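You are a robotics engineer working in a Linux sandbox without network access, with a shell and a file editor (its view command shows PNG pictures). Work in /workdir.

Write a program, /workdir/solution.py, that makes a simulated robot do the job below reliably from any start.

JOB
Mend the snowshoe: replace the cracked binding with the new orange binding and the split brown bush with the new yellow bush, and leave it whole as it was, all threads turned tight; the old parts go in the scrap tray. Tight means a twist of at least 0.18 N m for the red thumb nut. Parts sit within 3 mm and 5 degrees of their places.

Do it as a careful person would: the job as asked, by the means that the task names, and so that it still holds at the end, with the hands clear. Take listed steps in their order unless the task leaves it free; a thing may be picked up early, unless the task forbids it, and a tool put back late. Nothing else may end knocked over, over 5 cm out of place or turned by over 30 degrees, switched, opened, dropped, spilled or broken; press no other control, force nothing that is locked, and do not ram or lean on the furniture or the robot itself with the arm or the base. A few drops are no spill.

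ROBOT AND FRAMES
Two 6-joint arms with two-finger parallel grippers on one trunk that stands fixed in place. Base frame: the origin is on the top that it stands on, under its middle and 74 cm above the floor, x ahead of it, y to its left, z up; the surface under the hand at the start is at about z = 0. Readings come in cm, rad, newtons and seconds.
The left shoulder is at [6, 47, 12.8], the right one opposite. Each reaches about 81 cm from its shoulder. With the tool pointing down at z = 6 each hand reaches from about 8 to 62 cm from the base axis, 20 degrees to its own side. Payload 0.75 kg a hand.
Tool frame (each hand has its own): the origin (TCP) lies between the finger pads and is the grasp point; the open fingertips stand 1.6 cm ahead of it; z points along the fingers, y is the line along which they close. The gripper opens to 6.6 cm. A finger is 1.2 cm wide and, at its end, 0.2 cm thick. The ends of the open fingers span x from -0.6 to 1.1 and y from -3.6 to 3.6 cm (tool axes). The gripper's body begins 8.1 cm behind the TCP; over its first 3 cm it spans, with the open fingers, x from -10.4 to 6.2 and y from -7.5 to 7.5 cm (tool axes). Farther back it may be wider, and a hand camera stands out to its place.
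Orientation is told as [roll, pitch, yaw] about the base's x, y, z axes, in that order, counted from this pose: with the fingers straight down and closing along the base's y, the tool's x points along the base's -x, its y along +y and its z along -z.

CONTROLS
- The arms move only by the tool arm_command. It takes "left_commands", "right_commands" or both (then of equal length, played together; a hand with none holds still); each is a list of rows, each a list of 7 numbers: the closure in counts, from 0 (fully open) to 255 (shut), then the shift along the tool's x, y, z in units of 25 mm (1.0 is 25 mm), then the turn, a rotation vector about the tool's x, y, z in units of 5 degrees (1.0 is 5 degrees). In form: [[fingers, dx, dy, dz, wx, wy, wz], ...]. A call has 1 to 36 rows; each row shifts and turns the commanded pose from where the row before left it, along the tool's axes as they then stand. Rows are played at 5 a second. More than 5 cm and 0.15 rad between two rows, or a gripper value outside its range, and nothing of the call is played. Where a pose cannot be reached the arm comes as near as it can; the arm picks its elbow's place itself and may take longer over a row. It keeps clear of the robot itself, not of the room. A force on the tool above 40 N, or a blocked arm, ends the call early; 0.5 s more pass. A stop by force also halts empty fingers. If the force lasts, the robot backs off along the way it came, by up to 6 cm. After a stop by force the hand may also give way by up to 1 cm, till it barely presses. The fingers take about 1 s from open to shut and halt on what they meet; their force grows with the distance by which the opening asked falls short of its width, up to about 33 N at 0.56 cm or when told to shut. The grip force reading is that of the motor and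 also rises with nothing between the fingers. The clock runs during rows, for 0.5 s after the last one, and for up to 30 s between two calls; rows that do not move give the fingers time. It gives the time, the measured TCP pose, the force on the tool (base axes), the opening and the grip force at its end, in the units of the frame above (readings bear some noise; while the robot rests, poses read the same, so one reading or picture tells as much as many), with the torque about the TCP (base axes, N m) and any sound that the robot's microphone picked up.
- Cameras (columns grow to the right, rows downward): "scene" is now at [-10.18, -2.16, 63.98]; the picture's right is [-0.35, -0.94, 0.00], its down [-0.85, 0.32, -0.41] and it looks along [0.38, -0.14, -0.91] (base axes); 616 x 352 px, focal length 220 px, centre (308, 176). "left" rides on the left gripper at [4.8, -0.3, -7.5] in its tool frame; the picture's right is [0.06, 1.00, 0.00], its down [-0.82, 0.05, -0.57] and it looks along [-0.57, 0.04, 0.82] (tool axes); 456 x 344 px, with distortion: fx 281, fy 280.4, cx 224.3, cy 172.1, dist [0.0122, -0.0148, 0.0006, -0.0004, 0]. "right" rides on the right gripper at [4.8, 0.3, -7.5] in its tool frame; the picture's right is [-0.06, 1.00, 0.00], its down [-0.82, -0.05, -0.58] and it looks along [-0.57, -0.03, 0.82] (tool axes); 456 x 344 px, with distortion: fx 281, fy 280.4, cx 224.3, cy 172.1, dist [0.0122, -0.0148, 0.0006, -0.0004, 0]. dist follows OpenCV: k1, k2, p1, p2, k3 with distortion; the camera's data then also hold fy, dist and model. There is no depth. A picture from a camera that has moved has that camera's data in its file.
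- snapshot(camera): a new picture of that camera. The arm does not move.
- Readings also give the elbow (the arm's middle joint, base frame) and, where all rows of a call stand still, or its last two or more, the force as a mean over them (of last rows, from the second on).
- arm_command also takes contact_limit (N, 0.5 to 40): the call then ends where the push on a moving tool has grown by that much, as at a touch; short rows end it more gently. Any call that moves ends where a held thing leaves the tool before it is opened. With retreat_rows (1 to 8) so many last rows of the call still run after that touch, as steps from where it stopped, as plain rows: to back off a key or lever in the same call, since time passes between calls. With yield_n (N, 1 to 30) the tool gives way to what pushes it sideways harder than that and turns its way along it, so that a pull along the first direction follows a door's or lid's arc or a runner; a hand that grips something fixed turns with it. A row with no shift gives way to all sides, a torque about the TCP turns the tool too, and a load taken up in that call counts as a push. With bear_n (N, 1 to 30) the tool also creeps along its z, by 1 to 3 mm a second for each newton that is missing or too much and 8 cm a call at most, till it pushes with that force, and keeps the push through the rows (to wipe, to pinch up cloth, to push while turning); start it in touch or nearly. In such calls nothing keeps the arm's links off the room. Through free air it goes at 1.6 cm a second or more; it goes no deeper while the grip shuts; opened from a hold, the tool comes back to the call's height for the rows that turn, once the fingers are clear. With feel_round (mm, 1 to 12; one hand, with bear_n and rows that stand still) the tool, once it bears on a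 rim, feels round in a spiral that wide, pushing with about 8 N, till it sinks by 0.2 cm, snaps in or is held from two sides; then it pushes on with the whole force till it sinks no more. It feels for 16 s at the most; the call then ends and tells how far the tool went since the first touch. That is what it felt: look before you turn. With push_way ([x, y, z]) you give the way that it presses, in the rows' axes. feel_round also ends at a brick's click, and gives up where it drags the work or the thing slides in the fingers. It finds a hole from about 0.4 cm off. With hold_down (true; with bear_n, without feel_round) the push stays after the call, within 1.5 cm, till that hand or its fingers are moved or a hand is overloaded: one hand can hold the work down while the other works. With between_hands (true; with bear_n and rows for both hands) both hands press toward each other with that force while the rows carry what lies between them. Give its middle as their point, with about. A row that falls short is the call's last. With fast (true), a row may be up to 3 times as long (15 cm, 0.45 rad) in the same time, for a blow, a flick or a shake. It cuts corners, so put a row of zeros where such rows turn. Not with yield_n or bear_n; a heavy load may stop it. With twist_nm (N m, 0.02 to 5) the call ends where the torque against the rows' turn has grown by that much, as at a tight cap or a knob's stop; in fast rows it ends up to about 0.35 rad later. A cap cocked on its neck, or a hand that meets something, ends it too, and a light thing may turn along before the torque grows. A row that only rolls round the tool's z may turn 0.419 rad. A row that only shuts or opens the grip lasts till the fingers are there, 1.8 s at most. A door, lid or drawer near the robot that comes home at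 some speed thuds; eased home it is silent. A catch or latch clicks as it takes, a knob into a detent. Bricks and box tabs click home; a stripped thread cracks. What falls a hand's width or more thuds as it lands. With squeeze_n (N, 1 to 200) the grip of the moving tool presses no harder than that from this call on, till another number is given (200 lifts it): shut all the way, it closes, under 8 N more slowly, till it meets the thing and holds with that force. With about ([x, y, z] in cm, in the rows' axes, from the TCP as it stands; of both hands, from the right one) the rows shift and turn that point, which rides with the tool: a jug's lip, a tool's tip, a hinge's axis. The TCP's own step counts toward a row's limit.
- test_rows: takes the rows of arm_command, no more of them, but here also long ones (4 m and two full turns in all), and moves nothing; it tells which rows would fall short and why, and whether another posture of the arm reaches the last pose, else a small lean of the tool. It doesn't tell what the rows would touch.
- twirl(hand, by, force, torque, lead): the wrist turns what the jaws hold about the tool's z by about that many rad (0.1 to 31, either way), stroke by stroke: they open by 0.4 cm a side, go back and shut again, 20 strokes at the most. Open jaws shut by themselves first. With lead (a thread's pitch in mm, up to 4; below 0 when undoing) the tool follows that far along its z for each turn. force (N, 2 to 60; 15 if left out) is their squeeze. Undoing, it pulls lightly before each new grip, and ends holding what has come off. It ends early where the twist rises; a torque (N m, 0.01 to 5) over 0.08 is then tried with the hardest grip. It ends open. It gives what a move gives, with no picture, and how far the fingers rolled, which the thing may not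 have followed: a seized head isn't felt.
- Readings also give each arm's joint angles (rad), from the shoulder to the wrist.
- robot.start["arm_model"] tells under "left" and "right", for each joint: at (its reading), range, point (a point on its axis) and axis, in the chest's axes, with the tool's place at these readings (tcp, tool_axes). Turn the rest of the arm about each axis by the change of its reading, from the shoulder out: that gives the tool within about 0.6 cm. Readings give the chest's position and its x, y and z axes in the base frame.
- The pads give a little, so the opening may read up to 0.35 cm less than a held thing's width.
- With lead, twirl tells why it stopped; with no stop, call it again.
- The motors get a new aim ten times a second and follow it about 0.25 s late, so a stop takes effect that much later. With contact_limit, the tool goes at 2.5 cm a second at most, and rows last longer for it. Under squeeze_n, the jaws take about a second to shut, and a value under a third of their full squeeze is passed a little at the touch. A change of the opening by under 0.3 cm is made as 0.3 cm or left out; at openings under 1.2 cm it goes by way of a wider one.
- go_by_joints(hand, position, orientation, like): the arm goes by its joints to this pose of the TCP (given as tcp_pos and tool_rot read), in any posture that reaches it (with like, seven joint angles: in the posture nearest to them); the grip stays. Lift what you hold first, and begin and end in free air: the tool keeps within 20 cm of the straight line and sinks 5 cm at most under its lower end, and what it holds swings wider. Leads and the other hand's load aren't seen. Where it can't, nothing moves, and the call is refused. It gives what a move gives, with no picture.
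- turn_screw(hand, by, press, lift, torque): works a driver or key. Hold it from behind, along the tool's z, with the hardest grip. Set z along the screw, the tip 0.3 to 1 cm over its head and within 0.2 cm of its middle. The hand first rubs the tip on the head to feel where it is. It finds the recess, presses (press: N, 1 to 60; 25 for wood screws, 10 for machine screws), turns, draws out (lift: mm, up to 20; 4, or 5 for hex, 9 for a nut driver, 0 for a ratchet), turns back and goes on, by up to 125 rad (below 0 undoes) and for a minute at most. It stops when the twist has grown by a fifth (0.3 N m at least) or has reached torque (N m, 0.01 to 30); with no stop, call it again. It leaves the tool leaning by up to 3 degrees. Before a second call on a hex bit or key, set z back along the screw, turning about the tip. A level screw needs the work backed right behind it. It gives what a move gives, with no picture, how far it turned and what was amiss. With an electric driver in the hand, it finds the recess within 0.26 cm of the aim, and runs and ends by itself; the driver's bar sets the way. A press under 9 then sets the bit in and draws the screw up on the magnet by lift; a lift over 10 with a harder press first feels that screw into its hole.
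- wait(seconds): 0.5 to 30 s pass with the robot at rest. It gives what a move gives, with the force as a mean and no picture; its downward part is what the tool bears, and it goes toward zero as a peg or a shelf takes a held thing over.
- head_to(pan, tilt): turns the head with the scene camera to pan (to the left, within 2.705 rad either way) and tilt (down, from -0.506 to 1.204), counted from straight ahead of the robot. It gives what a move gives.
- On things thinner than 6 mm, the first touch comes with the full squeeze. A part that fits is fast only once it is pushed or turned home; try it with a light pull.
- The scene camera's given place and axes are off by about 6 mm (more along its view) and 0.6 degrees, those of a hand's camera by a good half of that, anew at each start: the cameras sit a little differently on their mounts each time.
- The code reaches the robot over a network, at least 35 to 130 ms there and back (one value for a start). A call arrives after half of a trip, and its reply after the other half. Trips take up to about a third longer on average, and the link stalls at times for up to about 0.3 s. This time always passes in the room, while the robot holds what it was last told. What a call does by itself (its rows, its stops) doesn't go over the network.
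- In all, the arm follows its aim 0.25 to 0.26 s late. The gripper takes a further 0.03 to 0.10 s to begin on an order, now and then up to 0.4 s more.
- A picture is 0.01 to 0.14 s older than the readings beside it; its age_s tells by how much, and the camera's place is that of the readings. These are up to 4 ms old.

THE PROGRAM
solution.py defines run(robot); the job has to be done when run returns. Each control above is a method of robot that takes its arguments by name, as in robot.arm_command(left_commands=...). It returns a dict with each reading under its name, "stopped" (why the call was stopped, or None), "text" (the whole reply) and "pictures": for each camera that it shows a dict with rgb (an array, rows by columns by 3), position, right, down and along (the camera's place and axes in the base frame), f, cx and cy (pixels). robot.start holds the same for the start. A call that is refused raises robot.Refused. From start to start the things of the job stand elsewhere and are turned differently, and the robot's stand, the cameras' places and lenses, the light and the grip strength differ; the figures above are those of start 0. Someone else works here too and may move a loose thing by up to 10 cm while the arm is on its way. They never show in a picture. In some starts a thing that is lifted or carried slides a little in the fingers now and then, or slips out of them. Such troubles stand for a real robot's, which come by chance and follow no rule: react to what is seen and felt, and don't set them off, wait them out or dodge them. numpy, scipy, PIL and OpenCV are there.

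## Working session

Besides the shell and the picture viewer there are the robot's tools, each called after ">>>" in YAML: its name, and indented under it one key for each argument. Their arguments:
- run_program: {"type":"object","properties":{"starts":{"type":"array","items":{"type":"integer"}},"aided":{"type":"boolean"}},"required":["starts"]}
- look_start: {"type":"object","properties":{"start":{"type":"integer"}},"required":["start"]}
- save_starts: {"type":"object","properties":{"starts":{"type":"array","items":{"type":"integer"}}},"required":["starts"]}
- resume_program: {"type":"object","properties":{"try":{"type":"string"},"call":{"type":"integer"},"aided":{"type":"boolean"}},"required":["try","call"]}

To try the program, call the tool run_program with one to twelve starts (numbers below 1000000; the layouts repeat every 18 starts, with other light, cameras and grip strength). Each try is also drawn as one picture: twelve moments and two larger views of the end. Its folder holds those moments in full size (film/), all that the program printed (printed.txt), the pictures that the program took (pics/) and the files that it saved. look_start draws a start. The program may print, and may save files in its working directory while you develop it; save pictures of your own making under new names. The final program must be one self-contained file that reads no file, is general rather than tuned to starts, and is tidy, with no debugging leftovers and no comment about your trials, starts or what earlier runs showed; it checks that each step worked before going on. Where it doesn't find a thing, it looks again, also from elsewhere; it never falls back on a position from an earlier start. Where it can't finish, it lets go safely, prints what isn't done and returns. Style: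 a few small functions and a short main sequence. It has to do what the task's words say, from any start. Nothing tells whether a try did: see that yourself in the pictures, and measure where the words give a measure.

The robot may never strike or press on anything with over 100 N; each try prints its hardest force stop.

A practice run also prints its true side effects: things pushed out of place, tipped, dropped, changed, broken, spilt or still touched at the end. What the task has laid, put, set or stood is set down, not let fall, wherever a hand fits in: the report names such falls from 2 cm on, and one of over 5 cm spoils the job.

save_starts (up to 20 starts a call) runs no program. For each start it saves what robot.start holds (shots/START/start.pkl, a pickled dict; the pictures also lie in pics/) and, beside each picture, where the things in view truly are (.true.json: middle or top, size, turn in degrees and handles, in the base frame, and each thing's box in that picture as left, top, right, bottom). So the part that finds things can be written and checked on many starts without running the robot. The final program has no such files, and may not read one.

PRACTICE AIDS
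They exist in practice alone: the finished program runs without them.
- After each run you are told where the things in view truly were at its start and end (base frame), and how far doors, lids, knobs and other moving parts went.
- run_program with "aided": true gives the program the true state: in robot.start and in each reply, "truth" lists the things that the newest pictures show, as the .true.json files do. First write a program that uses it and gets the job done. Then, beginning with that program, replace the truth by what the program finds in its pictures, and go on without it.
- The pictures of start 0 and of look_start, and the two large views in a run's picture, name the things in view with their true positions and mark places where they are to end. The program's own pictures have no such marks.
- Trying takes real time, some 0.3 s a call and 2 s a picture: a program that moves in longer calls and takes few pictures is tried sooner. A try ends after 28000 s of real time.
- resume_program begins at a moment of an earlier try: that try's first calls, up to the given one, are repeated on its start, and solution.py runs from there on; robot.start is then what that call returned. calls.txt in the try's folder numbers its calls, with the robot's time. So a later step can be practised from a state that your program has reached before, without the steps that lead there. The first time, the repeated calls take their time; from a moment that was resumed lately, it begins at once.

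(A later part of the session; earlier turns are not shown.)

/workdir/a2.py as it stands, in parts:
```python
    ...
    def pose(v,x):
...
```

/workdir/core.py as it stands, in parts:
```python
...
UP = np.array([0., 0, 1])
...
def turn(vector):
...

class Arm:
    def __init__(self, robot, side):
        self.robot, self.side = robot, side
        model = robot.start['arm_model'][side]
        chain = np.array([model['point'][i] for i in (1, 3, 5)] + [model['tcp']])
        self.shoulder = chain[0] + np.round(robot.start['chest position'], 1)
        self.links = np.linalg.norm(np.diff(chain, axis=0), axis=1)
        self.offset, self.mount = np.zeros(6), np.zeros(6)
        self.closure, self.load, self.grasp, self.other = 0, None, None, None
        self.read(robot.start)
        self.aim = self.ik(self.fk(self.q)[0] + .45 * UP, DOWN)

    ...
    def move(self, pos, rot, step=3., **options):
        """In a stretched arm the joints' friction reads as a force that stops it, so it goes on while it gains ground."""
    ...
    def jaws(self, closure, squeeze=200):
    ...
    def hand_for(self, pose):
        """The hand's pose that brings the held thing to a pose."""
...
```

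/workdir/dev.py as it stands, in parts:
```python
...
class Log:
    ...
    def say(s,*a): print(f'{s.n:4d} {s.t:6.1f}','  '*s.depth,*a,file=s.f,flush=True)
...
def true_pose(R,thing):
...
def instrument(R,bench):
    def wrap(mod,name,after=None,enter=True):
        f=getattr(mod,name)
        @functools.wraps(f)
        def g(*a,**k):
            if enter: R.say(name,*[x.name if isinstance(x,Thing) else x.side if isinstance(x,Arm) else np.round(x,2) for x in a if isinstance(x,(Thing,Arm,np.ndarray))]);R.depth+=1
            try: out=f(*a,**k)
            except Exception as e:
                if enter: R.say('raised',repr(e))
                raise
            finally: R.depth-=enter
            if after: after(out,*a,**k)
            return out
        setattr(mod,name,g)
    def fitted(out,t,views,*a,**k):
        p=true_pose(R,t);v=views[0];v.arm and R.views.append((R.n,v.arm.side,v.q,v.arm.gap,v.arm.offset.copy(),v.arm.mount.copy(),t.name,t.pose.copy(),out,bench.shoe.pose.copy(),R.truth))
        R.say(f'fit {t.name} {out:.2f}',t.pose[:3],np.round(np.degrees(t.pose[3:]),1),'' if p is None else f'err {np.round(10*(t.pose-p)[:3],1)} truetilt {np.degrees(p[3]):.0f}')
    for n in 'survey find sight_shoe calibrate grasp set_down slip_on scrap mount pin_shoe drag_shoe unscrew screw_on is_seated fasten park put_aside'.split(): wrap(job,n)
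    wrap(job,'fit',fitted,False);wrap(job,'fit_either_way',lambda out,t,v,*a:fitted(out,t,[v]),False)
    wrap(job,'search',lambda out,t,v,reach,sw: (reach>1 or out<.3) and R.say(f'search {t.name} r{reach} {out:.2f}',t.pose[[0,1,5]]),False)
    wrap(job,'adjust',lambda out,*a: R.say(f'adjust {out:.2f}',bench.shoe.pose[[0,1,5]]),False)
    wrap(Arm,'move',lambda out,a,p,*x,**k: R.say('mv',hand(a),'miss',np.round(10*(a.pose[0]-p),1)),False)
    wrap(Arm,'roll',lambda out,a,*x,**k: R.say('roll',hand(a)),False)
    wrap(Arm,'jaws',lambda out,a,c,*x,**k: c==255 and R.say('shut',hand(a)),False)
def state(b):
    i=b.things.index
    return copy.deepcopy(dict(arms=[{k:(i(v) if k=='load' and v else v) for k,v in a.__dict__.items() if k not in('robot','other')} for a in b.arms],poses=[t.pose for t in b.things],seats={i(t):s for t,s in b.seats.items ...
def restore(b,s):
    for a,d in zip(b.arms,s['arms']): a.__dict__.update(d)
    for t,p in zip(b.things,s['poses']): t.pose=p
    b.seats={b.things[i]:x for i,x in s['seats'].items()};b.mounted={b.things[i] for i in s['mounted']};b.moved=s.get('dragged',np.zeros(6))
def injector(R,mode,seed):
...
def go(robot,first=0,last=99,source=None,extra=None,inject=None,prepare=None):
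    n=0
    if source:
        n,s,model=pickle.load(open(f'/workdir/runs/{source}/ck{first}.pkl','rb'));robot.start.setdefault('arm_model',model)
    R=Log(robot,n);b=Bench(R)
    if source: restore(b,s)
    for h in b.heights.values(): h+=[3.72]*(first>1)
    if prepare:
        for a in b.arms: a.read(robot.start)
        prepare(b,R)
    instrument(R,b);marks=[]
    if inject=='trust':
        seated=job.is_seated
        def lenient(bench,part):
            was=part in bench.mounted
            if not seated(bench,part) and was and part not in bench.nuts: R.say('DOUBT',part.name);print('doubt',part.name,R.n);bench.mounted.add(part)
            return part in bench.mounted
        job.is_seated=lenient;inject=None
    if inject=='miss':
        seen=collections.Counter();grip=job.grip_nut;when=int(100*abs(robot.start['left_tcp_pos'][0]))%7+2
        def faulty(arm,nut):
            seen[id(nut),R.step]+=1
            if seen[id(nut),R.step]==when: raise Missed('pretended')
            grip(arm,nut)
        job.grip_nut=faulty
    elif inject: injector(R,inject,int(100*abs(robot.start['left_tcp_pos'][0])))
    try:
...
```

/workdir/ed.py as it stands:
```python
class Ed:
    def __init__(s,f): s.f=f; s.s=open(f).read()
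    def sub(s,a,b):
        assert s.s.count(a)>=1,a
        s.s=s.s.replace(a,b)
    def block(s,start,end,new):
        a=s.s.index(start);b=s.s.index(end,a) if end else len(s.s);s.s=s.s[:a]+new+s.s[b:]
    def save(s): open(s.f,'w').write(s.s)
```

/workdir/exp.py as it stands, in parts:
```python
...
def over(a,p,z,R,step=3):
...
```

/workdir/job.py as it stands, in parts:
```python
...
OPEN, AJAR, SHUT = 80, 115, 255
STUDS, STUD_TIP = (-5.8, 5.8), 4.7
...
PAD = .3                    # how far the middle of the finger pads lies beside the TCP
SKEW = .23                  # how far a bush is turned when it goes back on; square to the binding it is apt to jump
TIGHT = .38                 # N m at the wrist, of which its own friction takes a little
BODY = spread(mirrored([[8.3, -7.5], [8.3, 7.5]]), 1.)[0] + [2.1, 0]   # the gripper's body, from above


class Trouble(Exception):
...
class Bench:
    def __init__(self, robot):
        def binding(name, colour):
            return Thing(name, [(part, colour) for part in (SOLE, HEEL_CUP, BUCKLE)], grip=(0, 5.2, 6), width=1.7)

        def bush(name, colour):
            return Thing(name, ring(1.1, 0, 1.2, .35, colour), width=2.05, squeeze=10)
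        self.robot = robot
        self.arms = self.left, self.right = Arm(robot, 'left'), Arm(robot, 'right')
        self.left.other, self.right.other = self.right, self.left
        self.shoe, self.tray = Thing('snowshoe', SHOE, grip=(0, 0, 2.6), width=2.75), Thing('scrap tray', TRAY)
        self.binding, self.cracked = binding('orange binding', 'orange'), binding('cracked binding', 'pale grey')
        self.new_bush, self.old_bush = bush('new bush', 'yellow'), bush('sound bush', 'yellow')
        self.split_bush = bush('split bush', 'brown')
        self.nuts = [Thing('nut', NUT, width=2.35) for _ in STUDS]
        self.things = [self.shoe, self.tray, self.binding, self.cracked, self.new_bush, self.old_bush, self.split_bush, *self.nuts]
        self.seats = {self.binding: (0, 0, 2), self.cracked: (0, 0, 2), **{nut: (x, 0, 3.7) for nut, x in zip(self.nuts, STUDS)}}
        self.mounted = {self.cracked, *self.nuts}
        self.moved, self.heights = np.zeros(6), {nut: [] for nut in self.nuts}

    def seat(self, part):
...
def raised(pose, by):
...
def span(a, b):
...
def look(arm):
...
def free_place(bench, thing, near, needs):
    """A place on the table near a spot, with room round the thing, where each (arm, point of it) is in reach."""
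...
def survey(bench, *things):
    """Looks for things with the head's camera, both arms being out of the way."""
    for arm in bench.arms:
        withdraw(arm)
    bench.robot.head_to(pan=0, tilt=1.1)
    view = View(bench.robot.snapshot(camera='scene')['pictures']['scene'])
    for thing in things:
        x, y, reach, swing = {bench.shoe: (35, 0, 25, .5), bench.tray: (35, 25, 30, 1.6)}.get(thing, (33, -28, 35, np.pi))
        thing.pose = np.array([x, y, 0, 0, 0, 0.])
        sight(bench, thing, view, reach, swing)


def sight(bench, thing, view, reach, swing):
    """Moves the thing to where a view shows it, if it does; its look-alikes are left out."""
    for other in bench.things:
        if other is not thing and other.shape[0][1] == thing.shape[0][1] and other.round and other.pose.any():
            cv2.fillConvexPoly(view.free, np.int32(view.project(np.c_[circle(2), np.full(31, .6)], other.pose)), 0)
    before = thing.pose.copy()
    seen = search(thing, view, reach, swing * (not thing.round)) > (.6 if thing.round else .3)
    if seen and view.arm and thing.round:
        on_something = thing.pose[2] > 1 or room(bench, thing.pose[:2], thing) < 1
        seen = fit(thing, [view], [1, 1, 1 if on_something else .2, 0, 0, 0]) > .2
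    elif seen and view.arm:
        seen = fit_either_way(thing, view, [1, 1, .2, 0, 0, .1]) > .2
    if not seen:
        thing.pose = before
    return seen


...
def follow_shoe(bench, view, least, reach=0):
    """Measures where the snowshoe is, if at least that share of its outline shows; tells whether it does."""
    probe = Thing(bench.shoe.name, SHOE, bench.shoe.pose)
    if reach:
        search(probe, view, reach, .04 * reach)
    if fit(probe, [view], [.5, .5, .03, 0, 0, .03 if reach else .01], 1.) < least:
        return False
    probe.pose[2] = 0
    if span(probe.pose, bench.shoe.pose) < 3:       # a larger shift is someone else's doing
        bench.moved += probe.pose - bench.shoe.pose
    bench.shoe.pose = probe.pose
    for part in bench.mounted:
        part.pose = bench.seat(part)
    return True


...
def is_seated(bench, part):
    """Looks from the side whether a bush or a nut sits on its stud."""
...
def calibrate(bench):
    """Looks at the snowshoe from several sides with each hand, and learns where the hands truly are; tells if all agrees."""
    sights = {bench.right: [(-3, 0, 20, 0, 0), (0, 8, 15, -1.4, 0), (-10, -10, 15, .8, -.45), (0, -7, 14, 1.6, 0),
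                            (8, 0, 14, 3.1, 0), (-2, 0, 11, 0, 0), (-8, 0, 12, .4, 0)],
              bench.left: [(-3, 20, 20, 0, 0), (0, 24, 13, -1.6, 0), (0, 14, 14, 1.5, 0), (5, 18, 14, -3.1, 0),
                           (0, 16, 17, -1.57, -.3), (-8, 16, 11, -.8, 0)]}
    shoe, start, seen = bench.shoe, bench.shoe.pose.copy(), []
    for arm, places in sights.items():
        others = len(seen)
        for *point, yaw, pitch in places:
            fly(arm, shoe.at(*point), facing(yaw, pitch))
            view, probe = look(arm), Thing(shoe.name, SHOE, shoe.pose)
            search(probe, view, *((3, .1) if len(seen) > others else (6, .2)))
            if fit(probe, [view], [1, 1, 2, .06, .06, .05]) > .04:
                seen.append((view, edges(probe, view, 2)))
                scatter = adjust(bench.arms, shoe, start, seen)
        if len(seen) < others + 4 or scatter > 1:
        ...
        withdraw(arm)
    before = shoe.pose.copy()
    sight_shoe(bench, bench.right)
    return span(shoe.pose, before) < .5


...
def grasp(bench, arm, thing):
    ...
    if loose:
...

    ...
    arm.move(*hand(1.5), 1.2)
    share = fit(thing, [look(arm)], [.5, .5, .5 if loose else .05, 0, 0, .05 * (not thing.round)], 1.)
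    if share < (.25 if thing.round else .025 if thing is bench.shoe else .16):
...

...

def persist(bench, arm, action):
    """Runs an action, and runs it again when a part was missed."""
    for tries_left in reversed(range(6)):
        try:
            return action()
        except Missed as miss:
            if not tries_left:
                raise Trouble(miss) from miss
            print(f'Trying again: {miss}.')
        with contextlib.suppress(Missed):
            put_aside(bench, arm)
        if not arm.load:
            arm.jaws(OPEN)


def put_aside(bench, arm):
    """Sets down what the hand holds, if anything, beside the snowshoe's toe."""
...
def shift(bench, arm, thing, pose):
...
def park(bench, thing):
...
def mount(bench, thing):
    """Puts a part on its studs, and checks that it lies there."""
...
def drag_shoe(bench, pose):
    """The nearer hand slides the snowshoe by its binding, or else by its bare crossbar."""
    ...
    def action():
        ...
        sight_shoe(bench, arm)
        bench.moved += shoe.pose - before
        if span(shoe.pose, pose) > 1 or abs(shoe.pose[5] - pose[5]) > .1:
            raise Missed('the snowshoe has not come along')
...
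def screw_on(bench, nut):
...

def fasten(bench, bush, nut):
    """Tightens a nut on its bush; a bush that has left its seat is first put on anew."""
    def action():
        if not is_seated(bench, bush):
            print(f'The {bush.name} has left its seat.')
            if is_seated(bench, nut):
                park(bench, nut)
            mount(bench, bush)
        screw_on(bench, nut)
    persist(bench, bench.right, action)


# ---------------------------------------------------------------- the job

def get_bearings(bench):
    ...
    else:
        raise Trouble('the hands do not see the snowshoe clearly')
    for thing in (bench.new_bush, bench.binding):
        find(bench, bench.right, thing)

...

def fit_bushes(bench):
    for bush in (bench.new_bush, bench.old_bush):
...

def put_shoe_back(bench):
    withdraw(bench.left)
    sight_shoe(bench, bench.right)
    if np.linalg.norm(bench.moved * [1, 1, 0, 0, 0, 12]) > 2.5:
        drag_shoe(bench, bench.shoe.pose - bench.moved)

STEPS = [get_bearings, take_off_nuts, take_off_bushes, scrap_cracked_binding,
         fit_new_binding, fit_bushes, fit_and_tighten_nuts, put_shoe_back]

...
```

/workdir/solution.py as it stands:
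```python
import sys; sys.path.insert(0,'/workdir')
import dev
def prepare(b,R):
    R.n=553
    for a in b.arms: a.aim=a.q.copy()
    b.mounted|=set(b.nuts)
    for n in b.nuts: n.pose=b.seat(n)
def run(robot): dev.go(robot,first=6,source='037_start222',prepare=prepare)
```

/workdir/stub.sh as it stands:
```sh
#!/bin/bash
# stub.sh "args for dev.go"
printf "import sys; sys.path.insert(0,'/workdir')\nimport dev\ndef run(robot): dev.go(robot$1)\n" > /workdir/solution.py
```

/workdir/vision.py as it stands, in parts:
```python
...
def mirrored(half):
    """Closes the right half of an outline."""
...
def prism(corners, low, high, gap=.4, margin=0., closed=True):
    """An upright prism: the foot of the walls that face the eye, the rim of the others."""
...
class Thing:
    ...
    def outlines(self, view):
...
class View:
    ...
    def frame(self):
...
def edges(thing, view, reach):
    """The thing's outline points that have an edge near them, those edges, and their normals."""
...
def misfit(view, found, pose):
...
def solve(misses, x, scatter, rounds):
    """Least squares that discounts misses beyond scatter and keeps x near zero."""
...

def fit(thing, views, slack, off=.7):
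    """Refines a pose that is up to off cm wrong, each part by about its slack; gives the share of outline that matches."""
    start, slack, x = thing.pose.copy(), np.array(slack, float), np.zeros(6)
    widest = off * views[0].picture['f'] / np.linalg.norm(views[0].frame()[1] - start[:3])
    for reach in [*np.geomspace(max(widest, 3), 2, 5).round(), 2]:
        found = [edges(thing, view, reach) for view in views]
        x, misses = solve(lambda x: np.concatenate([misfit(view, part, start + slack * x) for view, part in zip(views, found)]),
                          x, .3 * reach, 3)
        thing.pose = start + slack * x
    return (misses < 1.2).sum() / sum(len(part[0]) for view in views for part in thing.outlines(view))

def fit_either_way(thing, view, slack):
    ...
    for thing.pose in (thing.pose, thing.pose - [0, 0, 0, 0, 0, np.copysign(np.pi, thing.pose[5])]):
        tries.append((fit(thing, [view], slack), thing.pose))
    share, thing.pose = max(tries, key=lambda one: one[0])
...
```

```bash
cd /workdir && cat > /tmp/e.py <<'EOF'
import sys; sys.path.insert(0,'/workdir')
from ed import Ed
e=Ed('job.py')
e.sub('''    if span(probe.pose, bench.shoe.pose) < 3:       # a larger shift is someone else's doing
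        bench.moved += probe.pose - bench.shoe.pose
''','''    if span(probe.pose, bench.shoe.pose) > 3:       # someone else has given it a new place
        bench.home = bench.home + probe.pose - bench.shoe.pose
''')
e.sub('self.moved, self.heights = np.zeros(6), {nut: [] for nut in self.nuts}','''self.home = np.zeros(6)                             # where the snowshoe belongs
        self.heights = {nut: [] for nut in self.nuts}       # how each nut has risen on its thread''')
e.block('def persist(','def put_aside(','''def persist(bench, arm, action):
    """Runs an action, and runs it again with an empty hand when a part was missed."""
    misses = []
    while len(misses) < 6:
        try:
            if misses:
                print(f'Trying again: {misses[-1]}.')
                put_aside(bench, arm)
                arm.jaws(OPEN)
            return action()
        except Missed as miss:
            misses.append(miss)
    raise Trouble(misses[-1])


''')
e.sub('''        before = shoe.pose
        arm.move(*arm.hand_for(raised(pose, handle.pose[2]))''','''        home = bench.home
        arm.move(*arm.hand_for(raised(pose, handle.pose[2]))''')
e.sub('        bench.moved += shoe.pose - before\n','        bench.home = home\n')
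e.sub('''    if np.linalg.norm(bench.moved * [1, 1, 0, 0, 0, 12]) > 2.5:
        drag_shoe(bench, bench.shoe.pose - bench.moved)''','''    if np.linalg.norm((bench.shoe.pose - bench.home) * [1, 1, 0, 0, 0, 12]) > 2.5:
        drag_shoe(bench, bench.home)''')
e.sub('''        raise Trouble('the hands do not see the snowshoe clearly')
''','''        raise Trouble('the hands do not see the snowshoe clearly')
    bench.home = bench.shoe.pose
''')
e.block('def fasten(','# ---------------------------------------------------------------- the job','''def fasten(bench, bush, nut):
    """Puts a bush on its stud, unless it sits there, and tightens the nut on it."""
    def action():
        if not is_seated(bench, bush):
            if is_seated(bench, nut):
                park(bench, nut)
            mount(bench, bush)
        screw_on(bench, nut)
    persist(bench, bench.right, action)


''')
e.block('def fit_bushes(','def put_shoe_back(','''def fit_bushes_and_nuts(bench):
    undone = pairs = [(bush, bench.nuts[STUDS.index(bench.seats[bush][0])]) for bush in (bench.old_bush, bench.new_bush)]
    for _ in range(3):
        for bush, nut in undone:
            fasten(bench, bush, nut)
        undone = [(bush, nut) for bush, nut in pairs if not is_seated(bench, bush)]
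        if not undone:
            return
        print('Trying again: a bush has left its seat.')
    raise Trouble('a bush does not stay under its nut')


''')
e.sub('fit_new_binding, fit_bushes, fit_and_tighten_nuts, put_shoe_back','fit_new_binding, fit_bushes_and_nuts, put_shoe_back')
e.save()
d=Ed('dev.py')
d.sub('dragged=b.moved','home=b.home')
d.sub("b.moved=s.get('dragged',np.zeros(6))","b.home=s.get('home',b.shoe.pose-s.get('dragged',np.zeros(6)))")
d.sub("    if inject=='miss':",'''    if inject=='steal':
        mounted=job.mount;stolen=set()
        def stealing(bench,thing):
            mounted(bench,thing)
            if thing is (bench.old_bush,bench.new_bush)[int(100*abs(robot.start['left_tcp_pos'][0]))%2] and not stolen:
                stolen.add(thing);R.say('STEAL',thing.name);print('steal',thing.name,R.n)
                job.park(bench,thing);thing.pose=bench.seat(thing);bench.mounted.add(thing)
        job.mount=stealing;inject=None
    if inject=='miss':''')
d.save()
EOF
python3 /tmp/e.py && grep -n "moved" job.py dev.py; python3 build.py && python3 -c "import solution" && awk 'length>125' solution.py | wc -l && awk 'length>120' solution.py | wc -l; cp solution.py solution_045.py
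```

```text
4
14
```

```bash
cd /workdir && ./stub.sh ",inject='steal'" && cat solution.py
```

```text
import sys; sys.path.insert(0,'/workdir')
import dev
def run(robot): dev.go(robot,inject='steal')
```

>>> run_program:
  starts: [256,257,259,260]
  aided: true

```text
start 256: the program ran to its end; ended at 1446 s after 836 calls; force stops 0; side effects: none; picture: runs/045_start256/film.png
truly, at the start (base frame, cm): orange binding middle [37.4, -38.3, 2.7], turned -79.0 degrees; yellow bush middle [37.8, -4.5, 3.1], turned -90.0 degrees; new yellow bush middle [15.1, -24.5, 0.6], turned 57.0 degrees; red thumb nut middle [37.8, -4.5, 4.4], turned -90.0 degrees; red thumb nut middle [26.2, -4.5, 4.4], turned -90.0 degrees; cracked binding middle [32.0, -1.0, 4.7], turned -90.0 degrees; scrap tray top [32.6, 40.2, 0.4], turned -104.0 degrees; blue snowshoe middle [32.0, 0.1, 2.5], turned -90.0 degrees; snowshoe leaflet middle [57.6, 4.2, 13.3], turned -90.0 degrees; scrap tray middle [32.6, 40.2, 1.8], turned -104.0 degrees
truly, at the end (base frame, cm): orange binding middle [32.6, -2.0, 4.7], turned -90.0 degrees; red thumb nut middle [38.3, -5.5, 4.4], turned 164.0 degrees; red thumb nut middle [26.7, -5.5, 4.4], turned 52.0 degrees; cracked binding middle [33.3, 40.3, 3.1], turned 166.0 degrees; split brown bush middle [36.9, 33.0, 1.0], turned 168.0 degrees; scrap tray top [32.6, 40.2, 0.4], turned -104.0 degrees; scrap tray middle [32.6, 40.2, 1.8], turned -104.0 degrees
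Trying again: the sound bush is not under the hand.
steal new bush 482
Trying again: a bush has left its seat.
done 832 1437.5 0@0 1@39 2@195 3@241 4@265 5@298 6@828

start 257: the program ran to its end; ended at 1448 s after 862 calls; force stops 0; side effects: none; picture: runs/045_start257/film.png
truly, at the start (base frame, cm): orange binding middle [30.1, -40.8, 2.7], turned 22.0 degrees; yellow bush middle [42.8, -9.5, 3.1], turned -90.0 degrees; new yellow bush middle [20.1, -9.9, 0.6], turned -170.0 degrees; red thumb nut middle [42.8, -9.5, 4.4], turned -90.0 degrees; red thumb nut middle [31.2, -9.5, 4.4], turned -90.0 degrees; cracked binding middle [37.0, -6.0, 4.7], turned -90.0 degrees; scrap tray top [36.1, 32.3, 0.4], turned -82.0 degrees; blue snowshoe middle [37.0, -4.9, 2.5], turned -90.0 degrees; snowshoe leaflet middle [65.7, 5.8, 13.3], turned -93.0 degrees; scrap tray middle [36.1, 32.3, 1.8], turned -82.0 degrees
truly, at the end (base frame, cm): orange binding middle [37.8, -6.5, 4.7], turned -90.0 degrees; red thumb nut middle [43.5, -10.2, 4.4], turned 95.0 degrees; red thumb nut middle [31.9, -10.1, 4.4], turned 155.0 degrees; cracked binding middle [36.2, 32.5, 3.1], turned -172.0 degrees; split brown bush middle [42.4, 27.2, 1.0], turned -171.0 degrees; scrap tray top [36.1, 32.3, 0.4], turned -82.0 degrees; scrap tray middle [36.1, 32.3, 1.8], turned -82.0 degrees
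steal sound bush 363
Trying again: a bush has left its seat.
done 858 1440.9 0@0 1@39 2@192 3@258 4@300 5@334 6@854

start 259: the program ran to its end; ended at 1470 s after 875 calls; force stops 0; side effects: none; picture: runs/045_start259/film.png
truly, at the start (base frame, cm): orange binding middle [40.0, -33.0, 2.7], turned 41.0 degrees; yellow bush middle [42.8, 0.5, 3.1], turned -90.0 degrees; new yellow bush middle [14.4, -13.7, 0.6], turned -123.0 degrees; red thumb nut middle [42.8, 0.5, 4.4], turned -90.0 degrees; red thumb nut middle [31.2, 0.5, 4.4], turned -90.0 degrees; cracked binding middle [37.0, 4.0, 4.7], turned -90.0 degrees; split brown bush middle [31.2, 0.5, 3.1], turned -90.0 degrees; scrap tray top [33.2, 39.0, 0.4], turned -89.0 degrees; blue snowshoe middle [37.0, 5.1, 2.5], turned -90.0 degrees; scrap tray middle [33.2, 39.0, 1.8], turned -89.0 degrees; snowshoe leaflet middle [66.9, 2.9, 13.3], turned -94.0 degrees
truly, at the end (base frame, cm): orange binding middle [36.7, 3.8, 4.7], turned -91.0 degrees; yellow bush middle [42.5, 0.1, 3.1], turned -105.0 degrees; new yellow bush middle [30.9, 0.2, 3.1], turned -81.0 degrees; red thumb nut middle [42.5, 0.2, 4.4], turned 148.0 degrees; red thumb nut middle [30.9, 0.3, 4.4], turned 46.0 degrees; cracked binding middle [33.5, 39.0, 3.1], turned -180.0 degrees; split brown bush middle [39.0, 33.1, 1.0], turned -179.0 degrees; scrap tray top [33.2, 39.0, 0.4], turned -89.0 degrees; scrap tray middle [33.2, 39.0, 1.8], turned -89.0 degrees
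steal new bush 499
Trying again: a bush has left its seat.
done 871 1465.4 0@0 1@39 2@213 3@261 4@285 5@322 6@848

start 260: the program ran to its end; ended at 1513 s after 875 calls; force stops 0; side effects: none; picture: runs/045_start260/film.png
truly, at the start (base frame, cm): orange binding middle [28.2, -47.7, 2.7], turned -71.0 degrees; yellow bush middle [37.8, -14.5, 3.1], turned -90.0 degrees; new yellow bush middle [13.8, -14.8, 0.6], turned 54.0 degrees; red thumb nut middle [37.8, -14.5, 4.4], turned -90.0 degrees; red thumb nut middle [26.2, -14.5, 4.4], turned -90.0 degrees; cracked binding middle [32.0, -11.0, 4.7], turned -90.0 degrees; scrap tray top [31.8, 30.1, 0.4], turned -97.0 degrees; scrap tray middle [31.8, 30.1, 1.8], turned -97.0 degrees; blue snowshoe middle [32.0, -9.9, 2.5], turned -90.0 degrees; snowshoe leaflet middle [62.0, -6.9, 13.3], turned -86.0 degrees
truly, at the end (base frame, cm): orange binding middle [32.4, -11.9, 4.7], turned -89.0 degrees; red thumb nut middle [38.3, -15.4, 4.4], turned 89.0 degrees; red thumb nut middle [26.7, -15.5, 4.4], turned 153.0 degrees; cracked binding middle [32.0, 30.2, 3.1], turned 173.0 degrees; split brown bush middle [36.7, 23.3, 1.0], turned 173.0 degrees; scrap tray top [31.9, 30.1, 0.4], turned -97.0 degrees; scrap tray middle [31.9, 30.1, 1.8], turned -97.0 degrees; blue snowshoe middle [32.5, -10.8, 2.5], turned -89.0 degrees
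steal sound bush 358
Trying again: a bush has left its seat.
Trying again: the sound bush is not under the hand.
done 871 1505.2 0@0 1@39 2@191 3@255 4@296 5@329 6@867
```

```bash
cd /workdir; python3 audit.py 045; ls runs/045_start256 runs/045_start256/pics | tail -12; cat solution.py | head -5; grep -c "bench.home" job.py
```

```text
4 good: 045:256 045:257 045:259 045:260
861_right.json
861_right.png
870_right.json
870_right.png
881_right.json
881_right.png
885_right.json
885_right.png
887_right.json
887_right.png
891_right.json
891_right.png
import sys; sys.path.insert(0,'/workdir')
import dev
def run(robot): dev.go(robot,inject='steal')
6
```

```bash
cd /workdir && awk 'length>120 {print FILENAME":"FNR": "length": "$0}' core.py vision.py job.py; python3 build.py; python3 -m pyflakes solution.py 2>&1 | head; sed -n 1,25p solution.py
```

```text
core.py:136: 122:         """In a stretched arm the joints' friction reads as a force that stops it, so it goes on while it gains ground."""
vision.py:66: 135: SOLE = prism(mirrored([[1.3, -6.5], [2.79, -4.9], [2.89, -1.38], [7.11, -1.38], [7.11, 1.38], [2.9, 1.38], [2.76, 11.5], [1.3, 13.5]]),
vision.py:106: 125:     """grip is where the TCP goes to hold it, width the opening of the jaws then, squeeze what it bears without squashing."""
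vision.py:240: 123:     """Refines a pose that is up to off cm wrong, each part by about its slack; gives the share of outline that matches."""
vision.py:245: 128:         x, misses = solve(lambda x: np.concatenate([misfit(view, part, start + slack * x) for view, part in zip(views, found)]),
job.py:44: 131:         self.things = [self.shoe, self.tray, self.binding, self.cracked, self.new_bush, self.old_bush, self.split_bush, *self.nuts]
job.py:45: 129:         self.seats = {self.binding: (0, 0, 2), self.cracked: (0, 0, 2), **{nut: (x, 0, 3.7) for nut, x in zip(self.nuts, STUDS)}}
job.py:136: 122:         x, y, reach, swing = {bench.shoe: (35, 0, 25, .5), bench.tray: (35, 25, 30, 1.6)}.get(thing, (33, -28, 35, np.pi))
job.py:181: 124:     """Looks for a loose thing till two looks agree: where it was, with the head's camera, all over. Gives the last view."""
job.py:238: 125:     """Looks at the snowshoe from several sides with each hand, and learns where the hands truly are; tells if all agrees."""
job.py:264: 124:     """The hand's turn on a thing: in the wrist's range, with room for its fingers, and its body clear of robot and wall."""
job.py:267: 121:     body, tips = (spot[:2] + part @ turn(np.outer(-yaws, UP))[:, :2, :2] for part in (BODY, np.array([[0, 3], [0, -3]])))
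job.py:411: 123:         shift(bench, right, thing, free_place(bench, thing, np.array([15, -2]), [(arm, thing.grip) for arm in bench.arms]))
job.py:629: 121:     undone = pairs = [(bush, bench.nuts[STUDS.index(bench.seats[bush][0])]) for bush in (bench.old_bush, bench.new_bush)]
python3.13: No module named pyflakes
"""Mends the snowshoe: nuts and bushes off, old parts into the scrap tray, new parts on, nuts tight.

Things are found by fitting their outlines to camera pictures. The same fits, on the snowshoe,
first tell where the hands truly are. The left hand pins the snowshoe and serves the tray; the
right hand does the fitting. Lengths are in cm and angles in rad.
"""
import contextlib
import itertools

import cv2
import numpy as np
from scipy.spatial.transform import Rotation as Rot

DOWN = np.diag([-1., 1, -1])
LINK_TO_TOOL = np.array([[0., 0, 1], [0, 1, 0], [-1, 0, 0]])
UP = np.array([0., 0, 1])
STRETCHED = .3              # the least bend of an elbow


def turn(vector):
    return Rot.from_rotvec(vector).as_matrix()


def turn_of(matrix):
    return Rot.from_matrix(matrix).as_rotvec()
```

```bash
cd /workdir && cat > /tmp/e.py <<'EOF'
import sys; sys.path.insert(0,'/workdir')
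from ed import Ed
c=Ed('core.py')
c.sub('''"""In a stretched arm the joints' friction reads as a force that stops it, so it goes on while it gains ground."""''','''"""Goes to a pose. A stretched arm's friction reads as a stopping force, so it goes on while it gains ground."""''')
c.sub('DOWN = np.diag','# ---------------------------------------------------------------- the arms\n\nDOWN = np.diag')
c.sub('''class Arm:
''','''class Arm:
    """One arm: q are its joints as read, offset what these readings are off by, aim the joints as commanded."""

''')
c.save()
v=Ed('vision.py')
v.sub('''SOLE = prism(mirrored([[1.3, -6.5], [2.79, -4.9], [2.89, -1.38], [7.11, -1.38], [7.11, 1.38], [2.9, 1.38], [2.76, 11.5], [1.3, 13.5]]),
             0, .5, .3, .2)''','''SOLE = prism(mirrored([[1.3, -6.5], [2.79, -4.9], [2.89, -1.38], [7.11, -1.38], [7.11, 1.38], [2.9, 1.38],
                       [2.76, 11.5], [1.3, 13.5]]), 0, .5, .3, .2)''')
v.sub('"""grip is where the TCP goes to hold it, width the opening of the jaws then, squeeze what it bears without squashing."""','"""grip is where the TCP goes to hold it, width the jaws\' opening then, squeeze what it bears without squashing."""')
v.sub('"""Refines a pose that is up to off cm wrong, each part by about its slack; gives the share of outline that matches."""','"""Refines a pose that is up to off cm wrong, each part by about its slack; gives the share of outline that fits."""')
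v.sub('''def fit(thing, views, slack, off=.7):''','def fit(thing, view, slack, off=.7):')
v.sub('''    widest = off * views[0].picture['f'] / np.linalg.norm(views[0].frame()[1] - start[:3])''','''    widest = off * view.picture['f'] / np.linalg.norm(view.frame()[1] - start[:3])''')
v.sub('''        found = [edges(thing, view, reach) for view in views]
        x, misses = solve(lambda x: np.concatenate([misfit(view, part, start + slack * x) for view, part in zip(views, found)]),
                          x, .3 * reach, 3)
''','''        found = edges(thing, view, reach)
        x, misses = solve(lambda x: misfit(view, found, start + slack * x), x, .3 * reach, 3)
''')
v.sub('sum(len(part[0]) for view in views for part in thing.outlines(view))','sum(len(part[0]) for part in thing.outlines(view))')
v.sub('fit(thing, [view], slack)','fit(thing, view, slack)')
v.save()
e=Ed('job.py')
e.sub(', [view], ',', view, ')
e.sub(', [look(arm)], ',', look(arm), ')
e.sub('''        self.things = [self.shoe, self.tray, self.binding, self.cracked, self.new_bush, self.old_bush, self.split_bush, *self.nuts]
        self.seats = {self.binding: (0, 0, 2), self.cracked: (0, 0, 2), **{nut: (x, 0, 3.7) for nut, x in zip(self.nuts, STUDS)}}
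''','''        self.things = [self.shoe, self.tray, self.binding, self.cracked,
                       self.new_bush, self.old_bush, self.split_bush, *self.nuts]
        self.seats = {self.binding: (0, 0, 2), self.cracked: (0, 0, 2),
                      **{nut: (x, 0, 3.7) for nut, x in zip(self.nuts, STUDS)}}
''')
e.sub('''    for thing in things:
        x, y, reach, swing = {bench.shoe: (35, 0, 25, .5), bench.tray: (35, 25, 30, 1.6)}.get(thing, (33, -28, 35, np.pi))
''','''    regions = {bench.shoe: (35, 0, 25, .5), bench.tray: (35, 25, 30, 1.6)}
    for thing in things:
        x, y, reach, swing = regions.get(thing, (33, -28, 35, np.pi))
''')
e.sub('''"""Looks for a loose thing till two looks agree: where it was, with the head's camera, all over. Gives the last view."""''','''"""Looks for a loose thing where it was, then with the head, then all over, till two looks agree; gives the last."""''')
e.sub('''"""Looks at the snowshoe from several sides with each hand, and learns where the hands truly are; tells if all agrees."""''','''"""Each hand looks at the snowshoe from several sides and so learns where it truly is; tells if all agrees."""''')
e.sub('''"""The hand's turn on a thing: in the wrist's range, with room for its fingers, and its body clear of robot and wall."""''','''"""The hand's turn on a thing: in the wrist's range, with room for the fingers, and clear of robot and wall."""''')
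e.sub('''    body, tips = (spot[:2] + part @ turn(np.outer(-yaws, UP))[:, :2, :2] for part in (BODY, np.array([[0, 3], [0, -3]])))''','''    body, tips = (spot[:2] + part @ turn(np.outer(-yaws, UP))[:, :2, :2] for part in (BODY, TIPS))''')
e.sub('''# the gripper's body, from above
''','''# the gripper's body, from above
TIPS = np.array([[0, 3], [0, -3]])                                     # and its open fingers
''')
e.sub('''        shift(bench, right, thing, free_place(bench, thing, np.array([15, -2]), [(arm, thing.grip) for arm in bench.arms]))
''','''        midway = free_place(bench, thing, np.array([15, -2]), [(arm, thing.grip) for arm in bench.arms])
        shift(bench, right, thing, midway)
''')
e.sub('''    undone = pairs = [(bush, bench.nuts[STUDS.index(bench.seats[bush][0])]) for bush in (bench.old_bush, bench.new_bush)]
    for _ in range(3):
        for bush, nut in undone:
            fasten(bench, bush, nut)
        undone = [(bush, nut) for bush, nut in pairs if not is_seated(bench, bush)]
''','''    undone = bushes = [bench.old_bush, bench.new_bush]
    for _ in range(3):
        for bush in undone:
            fasten(bench, bush, bench.nuts[STUDS.index(bench.seats[bush][0])])
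        undone = [bush for bush in bushes if not is_seated(bench, bush)]
''')
e.sub('''# how far a bush is turned when it goes back on; square to the binding it is apt to jump''','''# how far the sound bush is turned when it goes back on''')
e.save()
d=Ed('dev.py')
d.sub('def fitted(out,t,views,*a,**k):','def fitted(out,t,v,*a,**k):')
d.sub('p=true_pose(R,t);v=views[0];','p=true_pose(R,t);')
d.sub('fitted(out,t,[v])','fitted(out,t,v)')
d.save()
EOF
python3 /tmp/e.py && python3 build.py && python3 -c "import solution" && awk 'length>120' solution.py; grep -n "fit(" solution.py; cp solution.py solution_046.py; wc -l solution.py
cat > ends.py <<'EOF'
"""montage of the last side views of each run (the seat checks) -> tmp.png"""
import glob,sys,cv2,numpy as np
tiles=[]
for d in sorted(glob.glob(f'runs/{sys.argv[1]}*')):
    f=sorted(glob.glob(d+'/pics/*right.png'),key=lambda p:int(p.split('/')[-1].split('_')[0]))
    if not f: continue
    im=cv2.imread(f[-int(sys.argv[2]) if len(sys.argv)>2 else -1])[60:344,130:330].copy()
    cv2.putText(im,d.split('start')[1],(2,16),0,.6,(0,0,0),2);tiles.append(im)
tiles+=[0*tiles[0]]*(-len(tiles)%6)
m=np.vstack([np.hstack(tiles[i:i+6]) for i in range(0,len(tiles),6)])
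cv2.imwrite('tmp.png',m);cv2.imwrite(f'ends_{sys.argv[1]}.png',m)
EOF
```

```text
419:def misfit(view, found, pose):
434:def fit(thing, view, slack, off=.7):
440:        x, misses = solve(lambda x: misfit(view, found, start + slack * x), x, .3 * reach, 3)
449:        tries.append((fit(thing, view, slack), thing.pose))
467:        return np.concatenate([misfit(*part, shoe.pose) for part in seen])
623:        seen = fit(thing, view, [1, 1, 1 if on_something else .2, 0, 0, 0]) > .2
672:    if fit(probe, view, [.5, .5, .03, 0, 0, .03 if reach else .01], 1.) < least:
703:    if fit(probe, view, [.2, .2, .3 * is_nut, 0, 0, 0]) > .25 and span(probe.pose, seat) < .4:
723:            if fit(probe, view, [1, 1, 2, .06, .06, .05]) > .04:
767:    share = fit(thing, look(arm), [.5, .5, .5 if loose else .05, 0, 0, .05 * (not thing.round)], 1.)
784:    if fit(thing, view, [.2, .2, .15, .02, .02, .03 * (not thing.round)]) < (.3 if thing.round else .12):
908:        seen = fit(thing, look(arm), [.3, .3, .3, 0, 0, .03]) > .17
980:    if fit(nut, look(arm), [.2, .2, .2, 0, 0, 0]) < .3:
1143 solution.py
```

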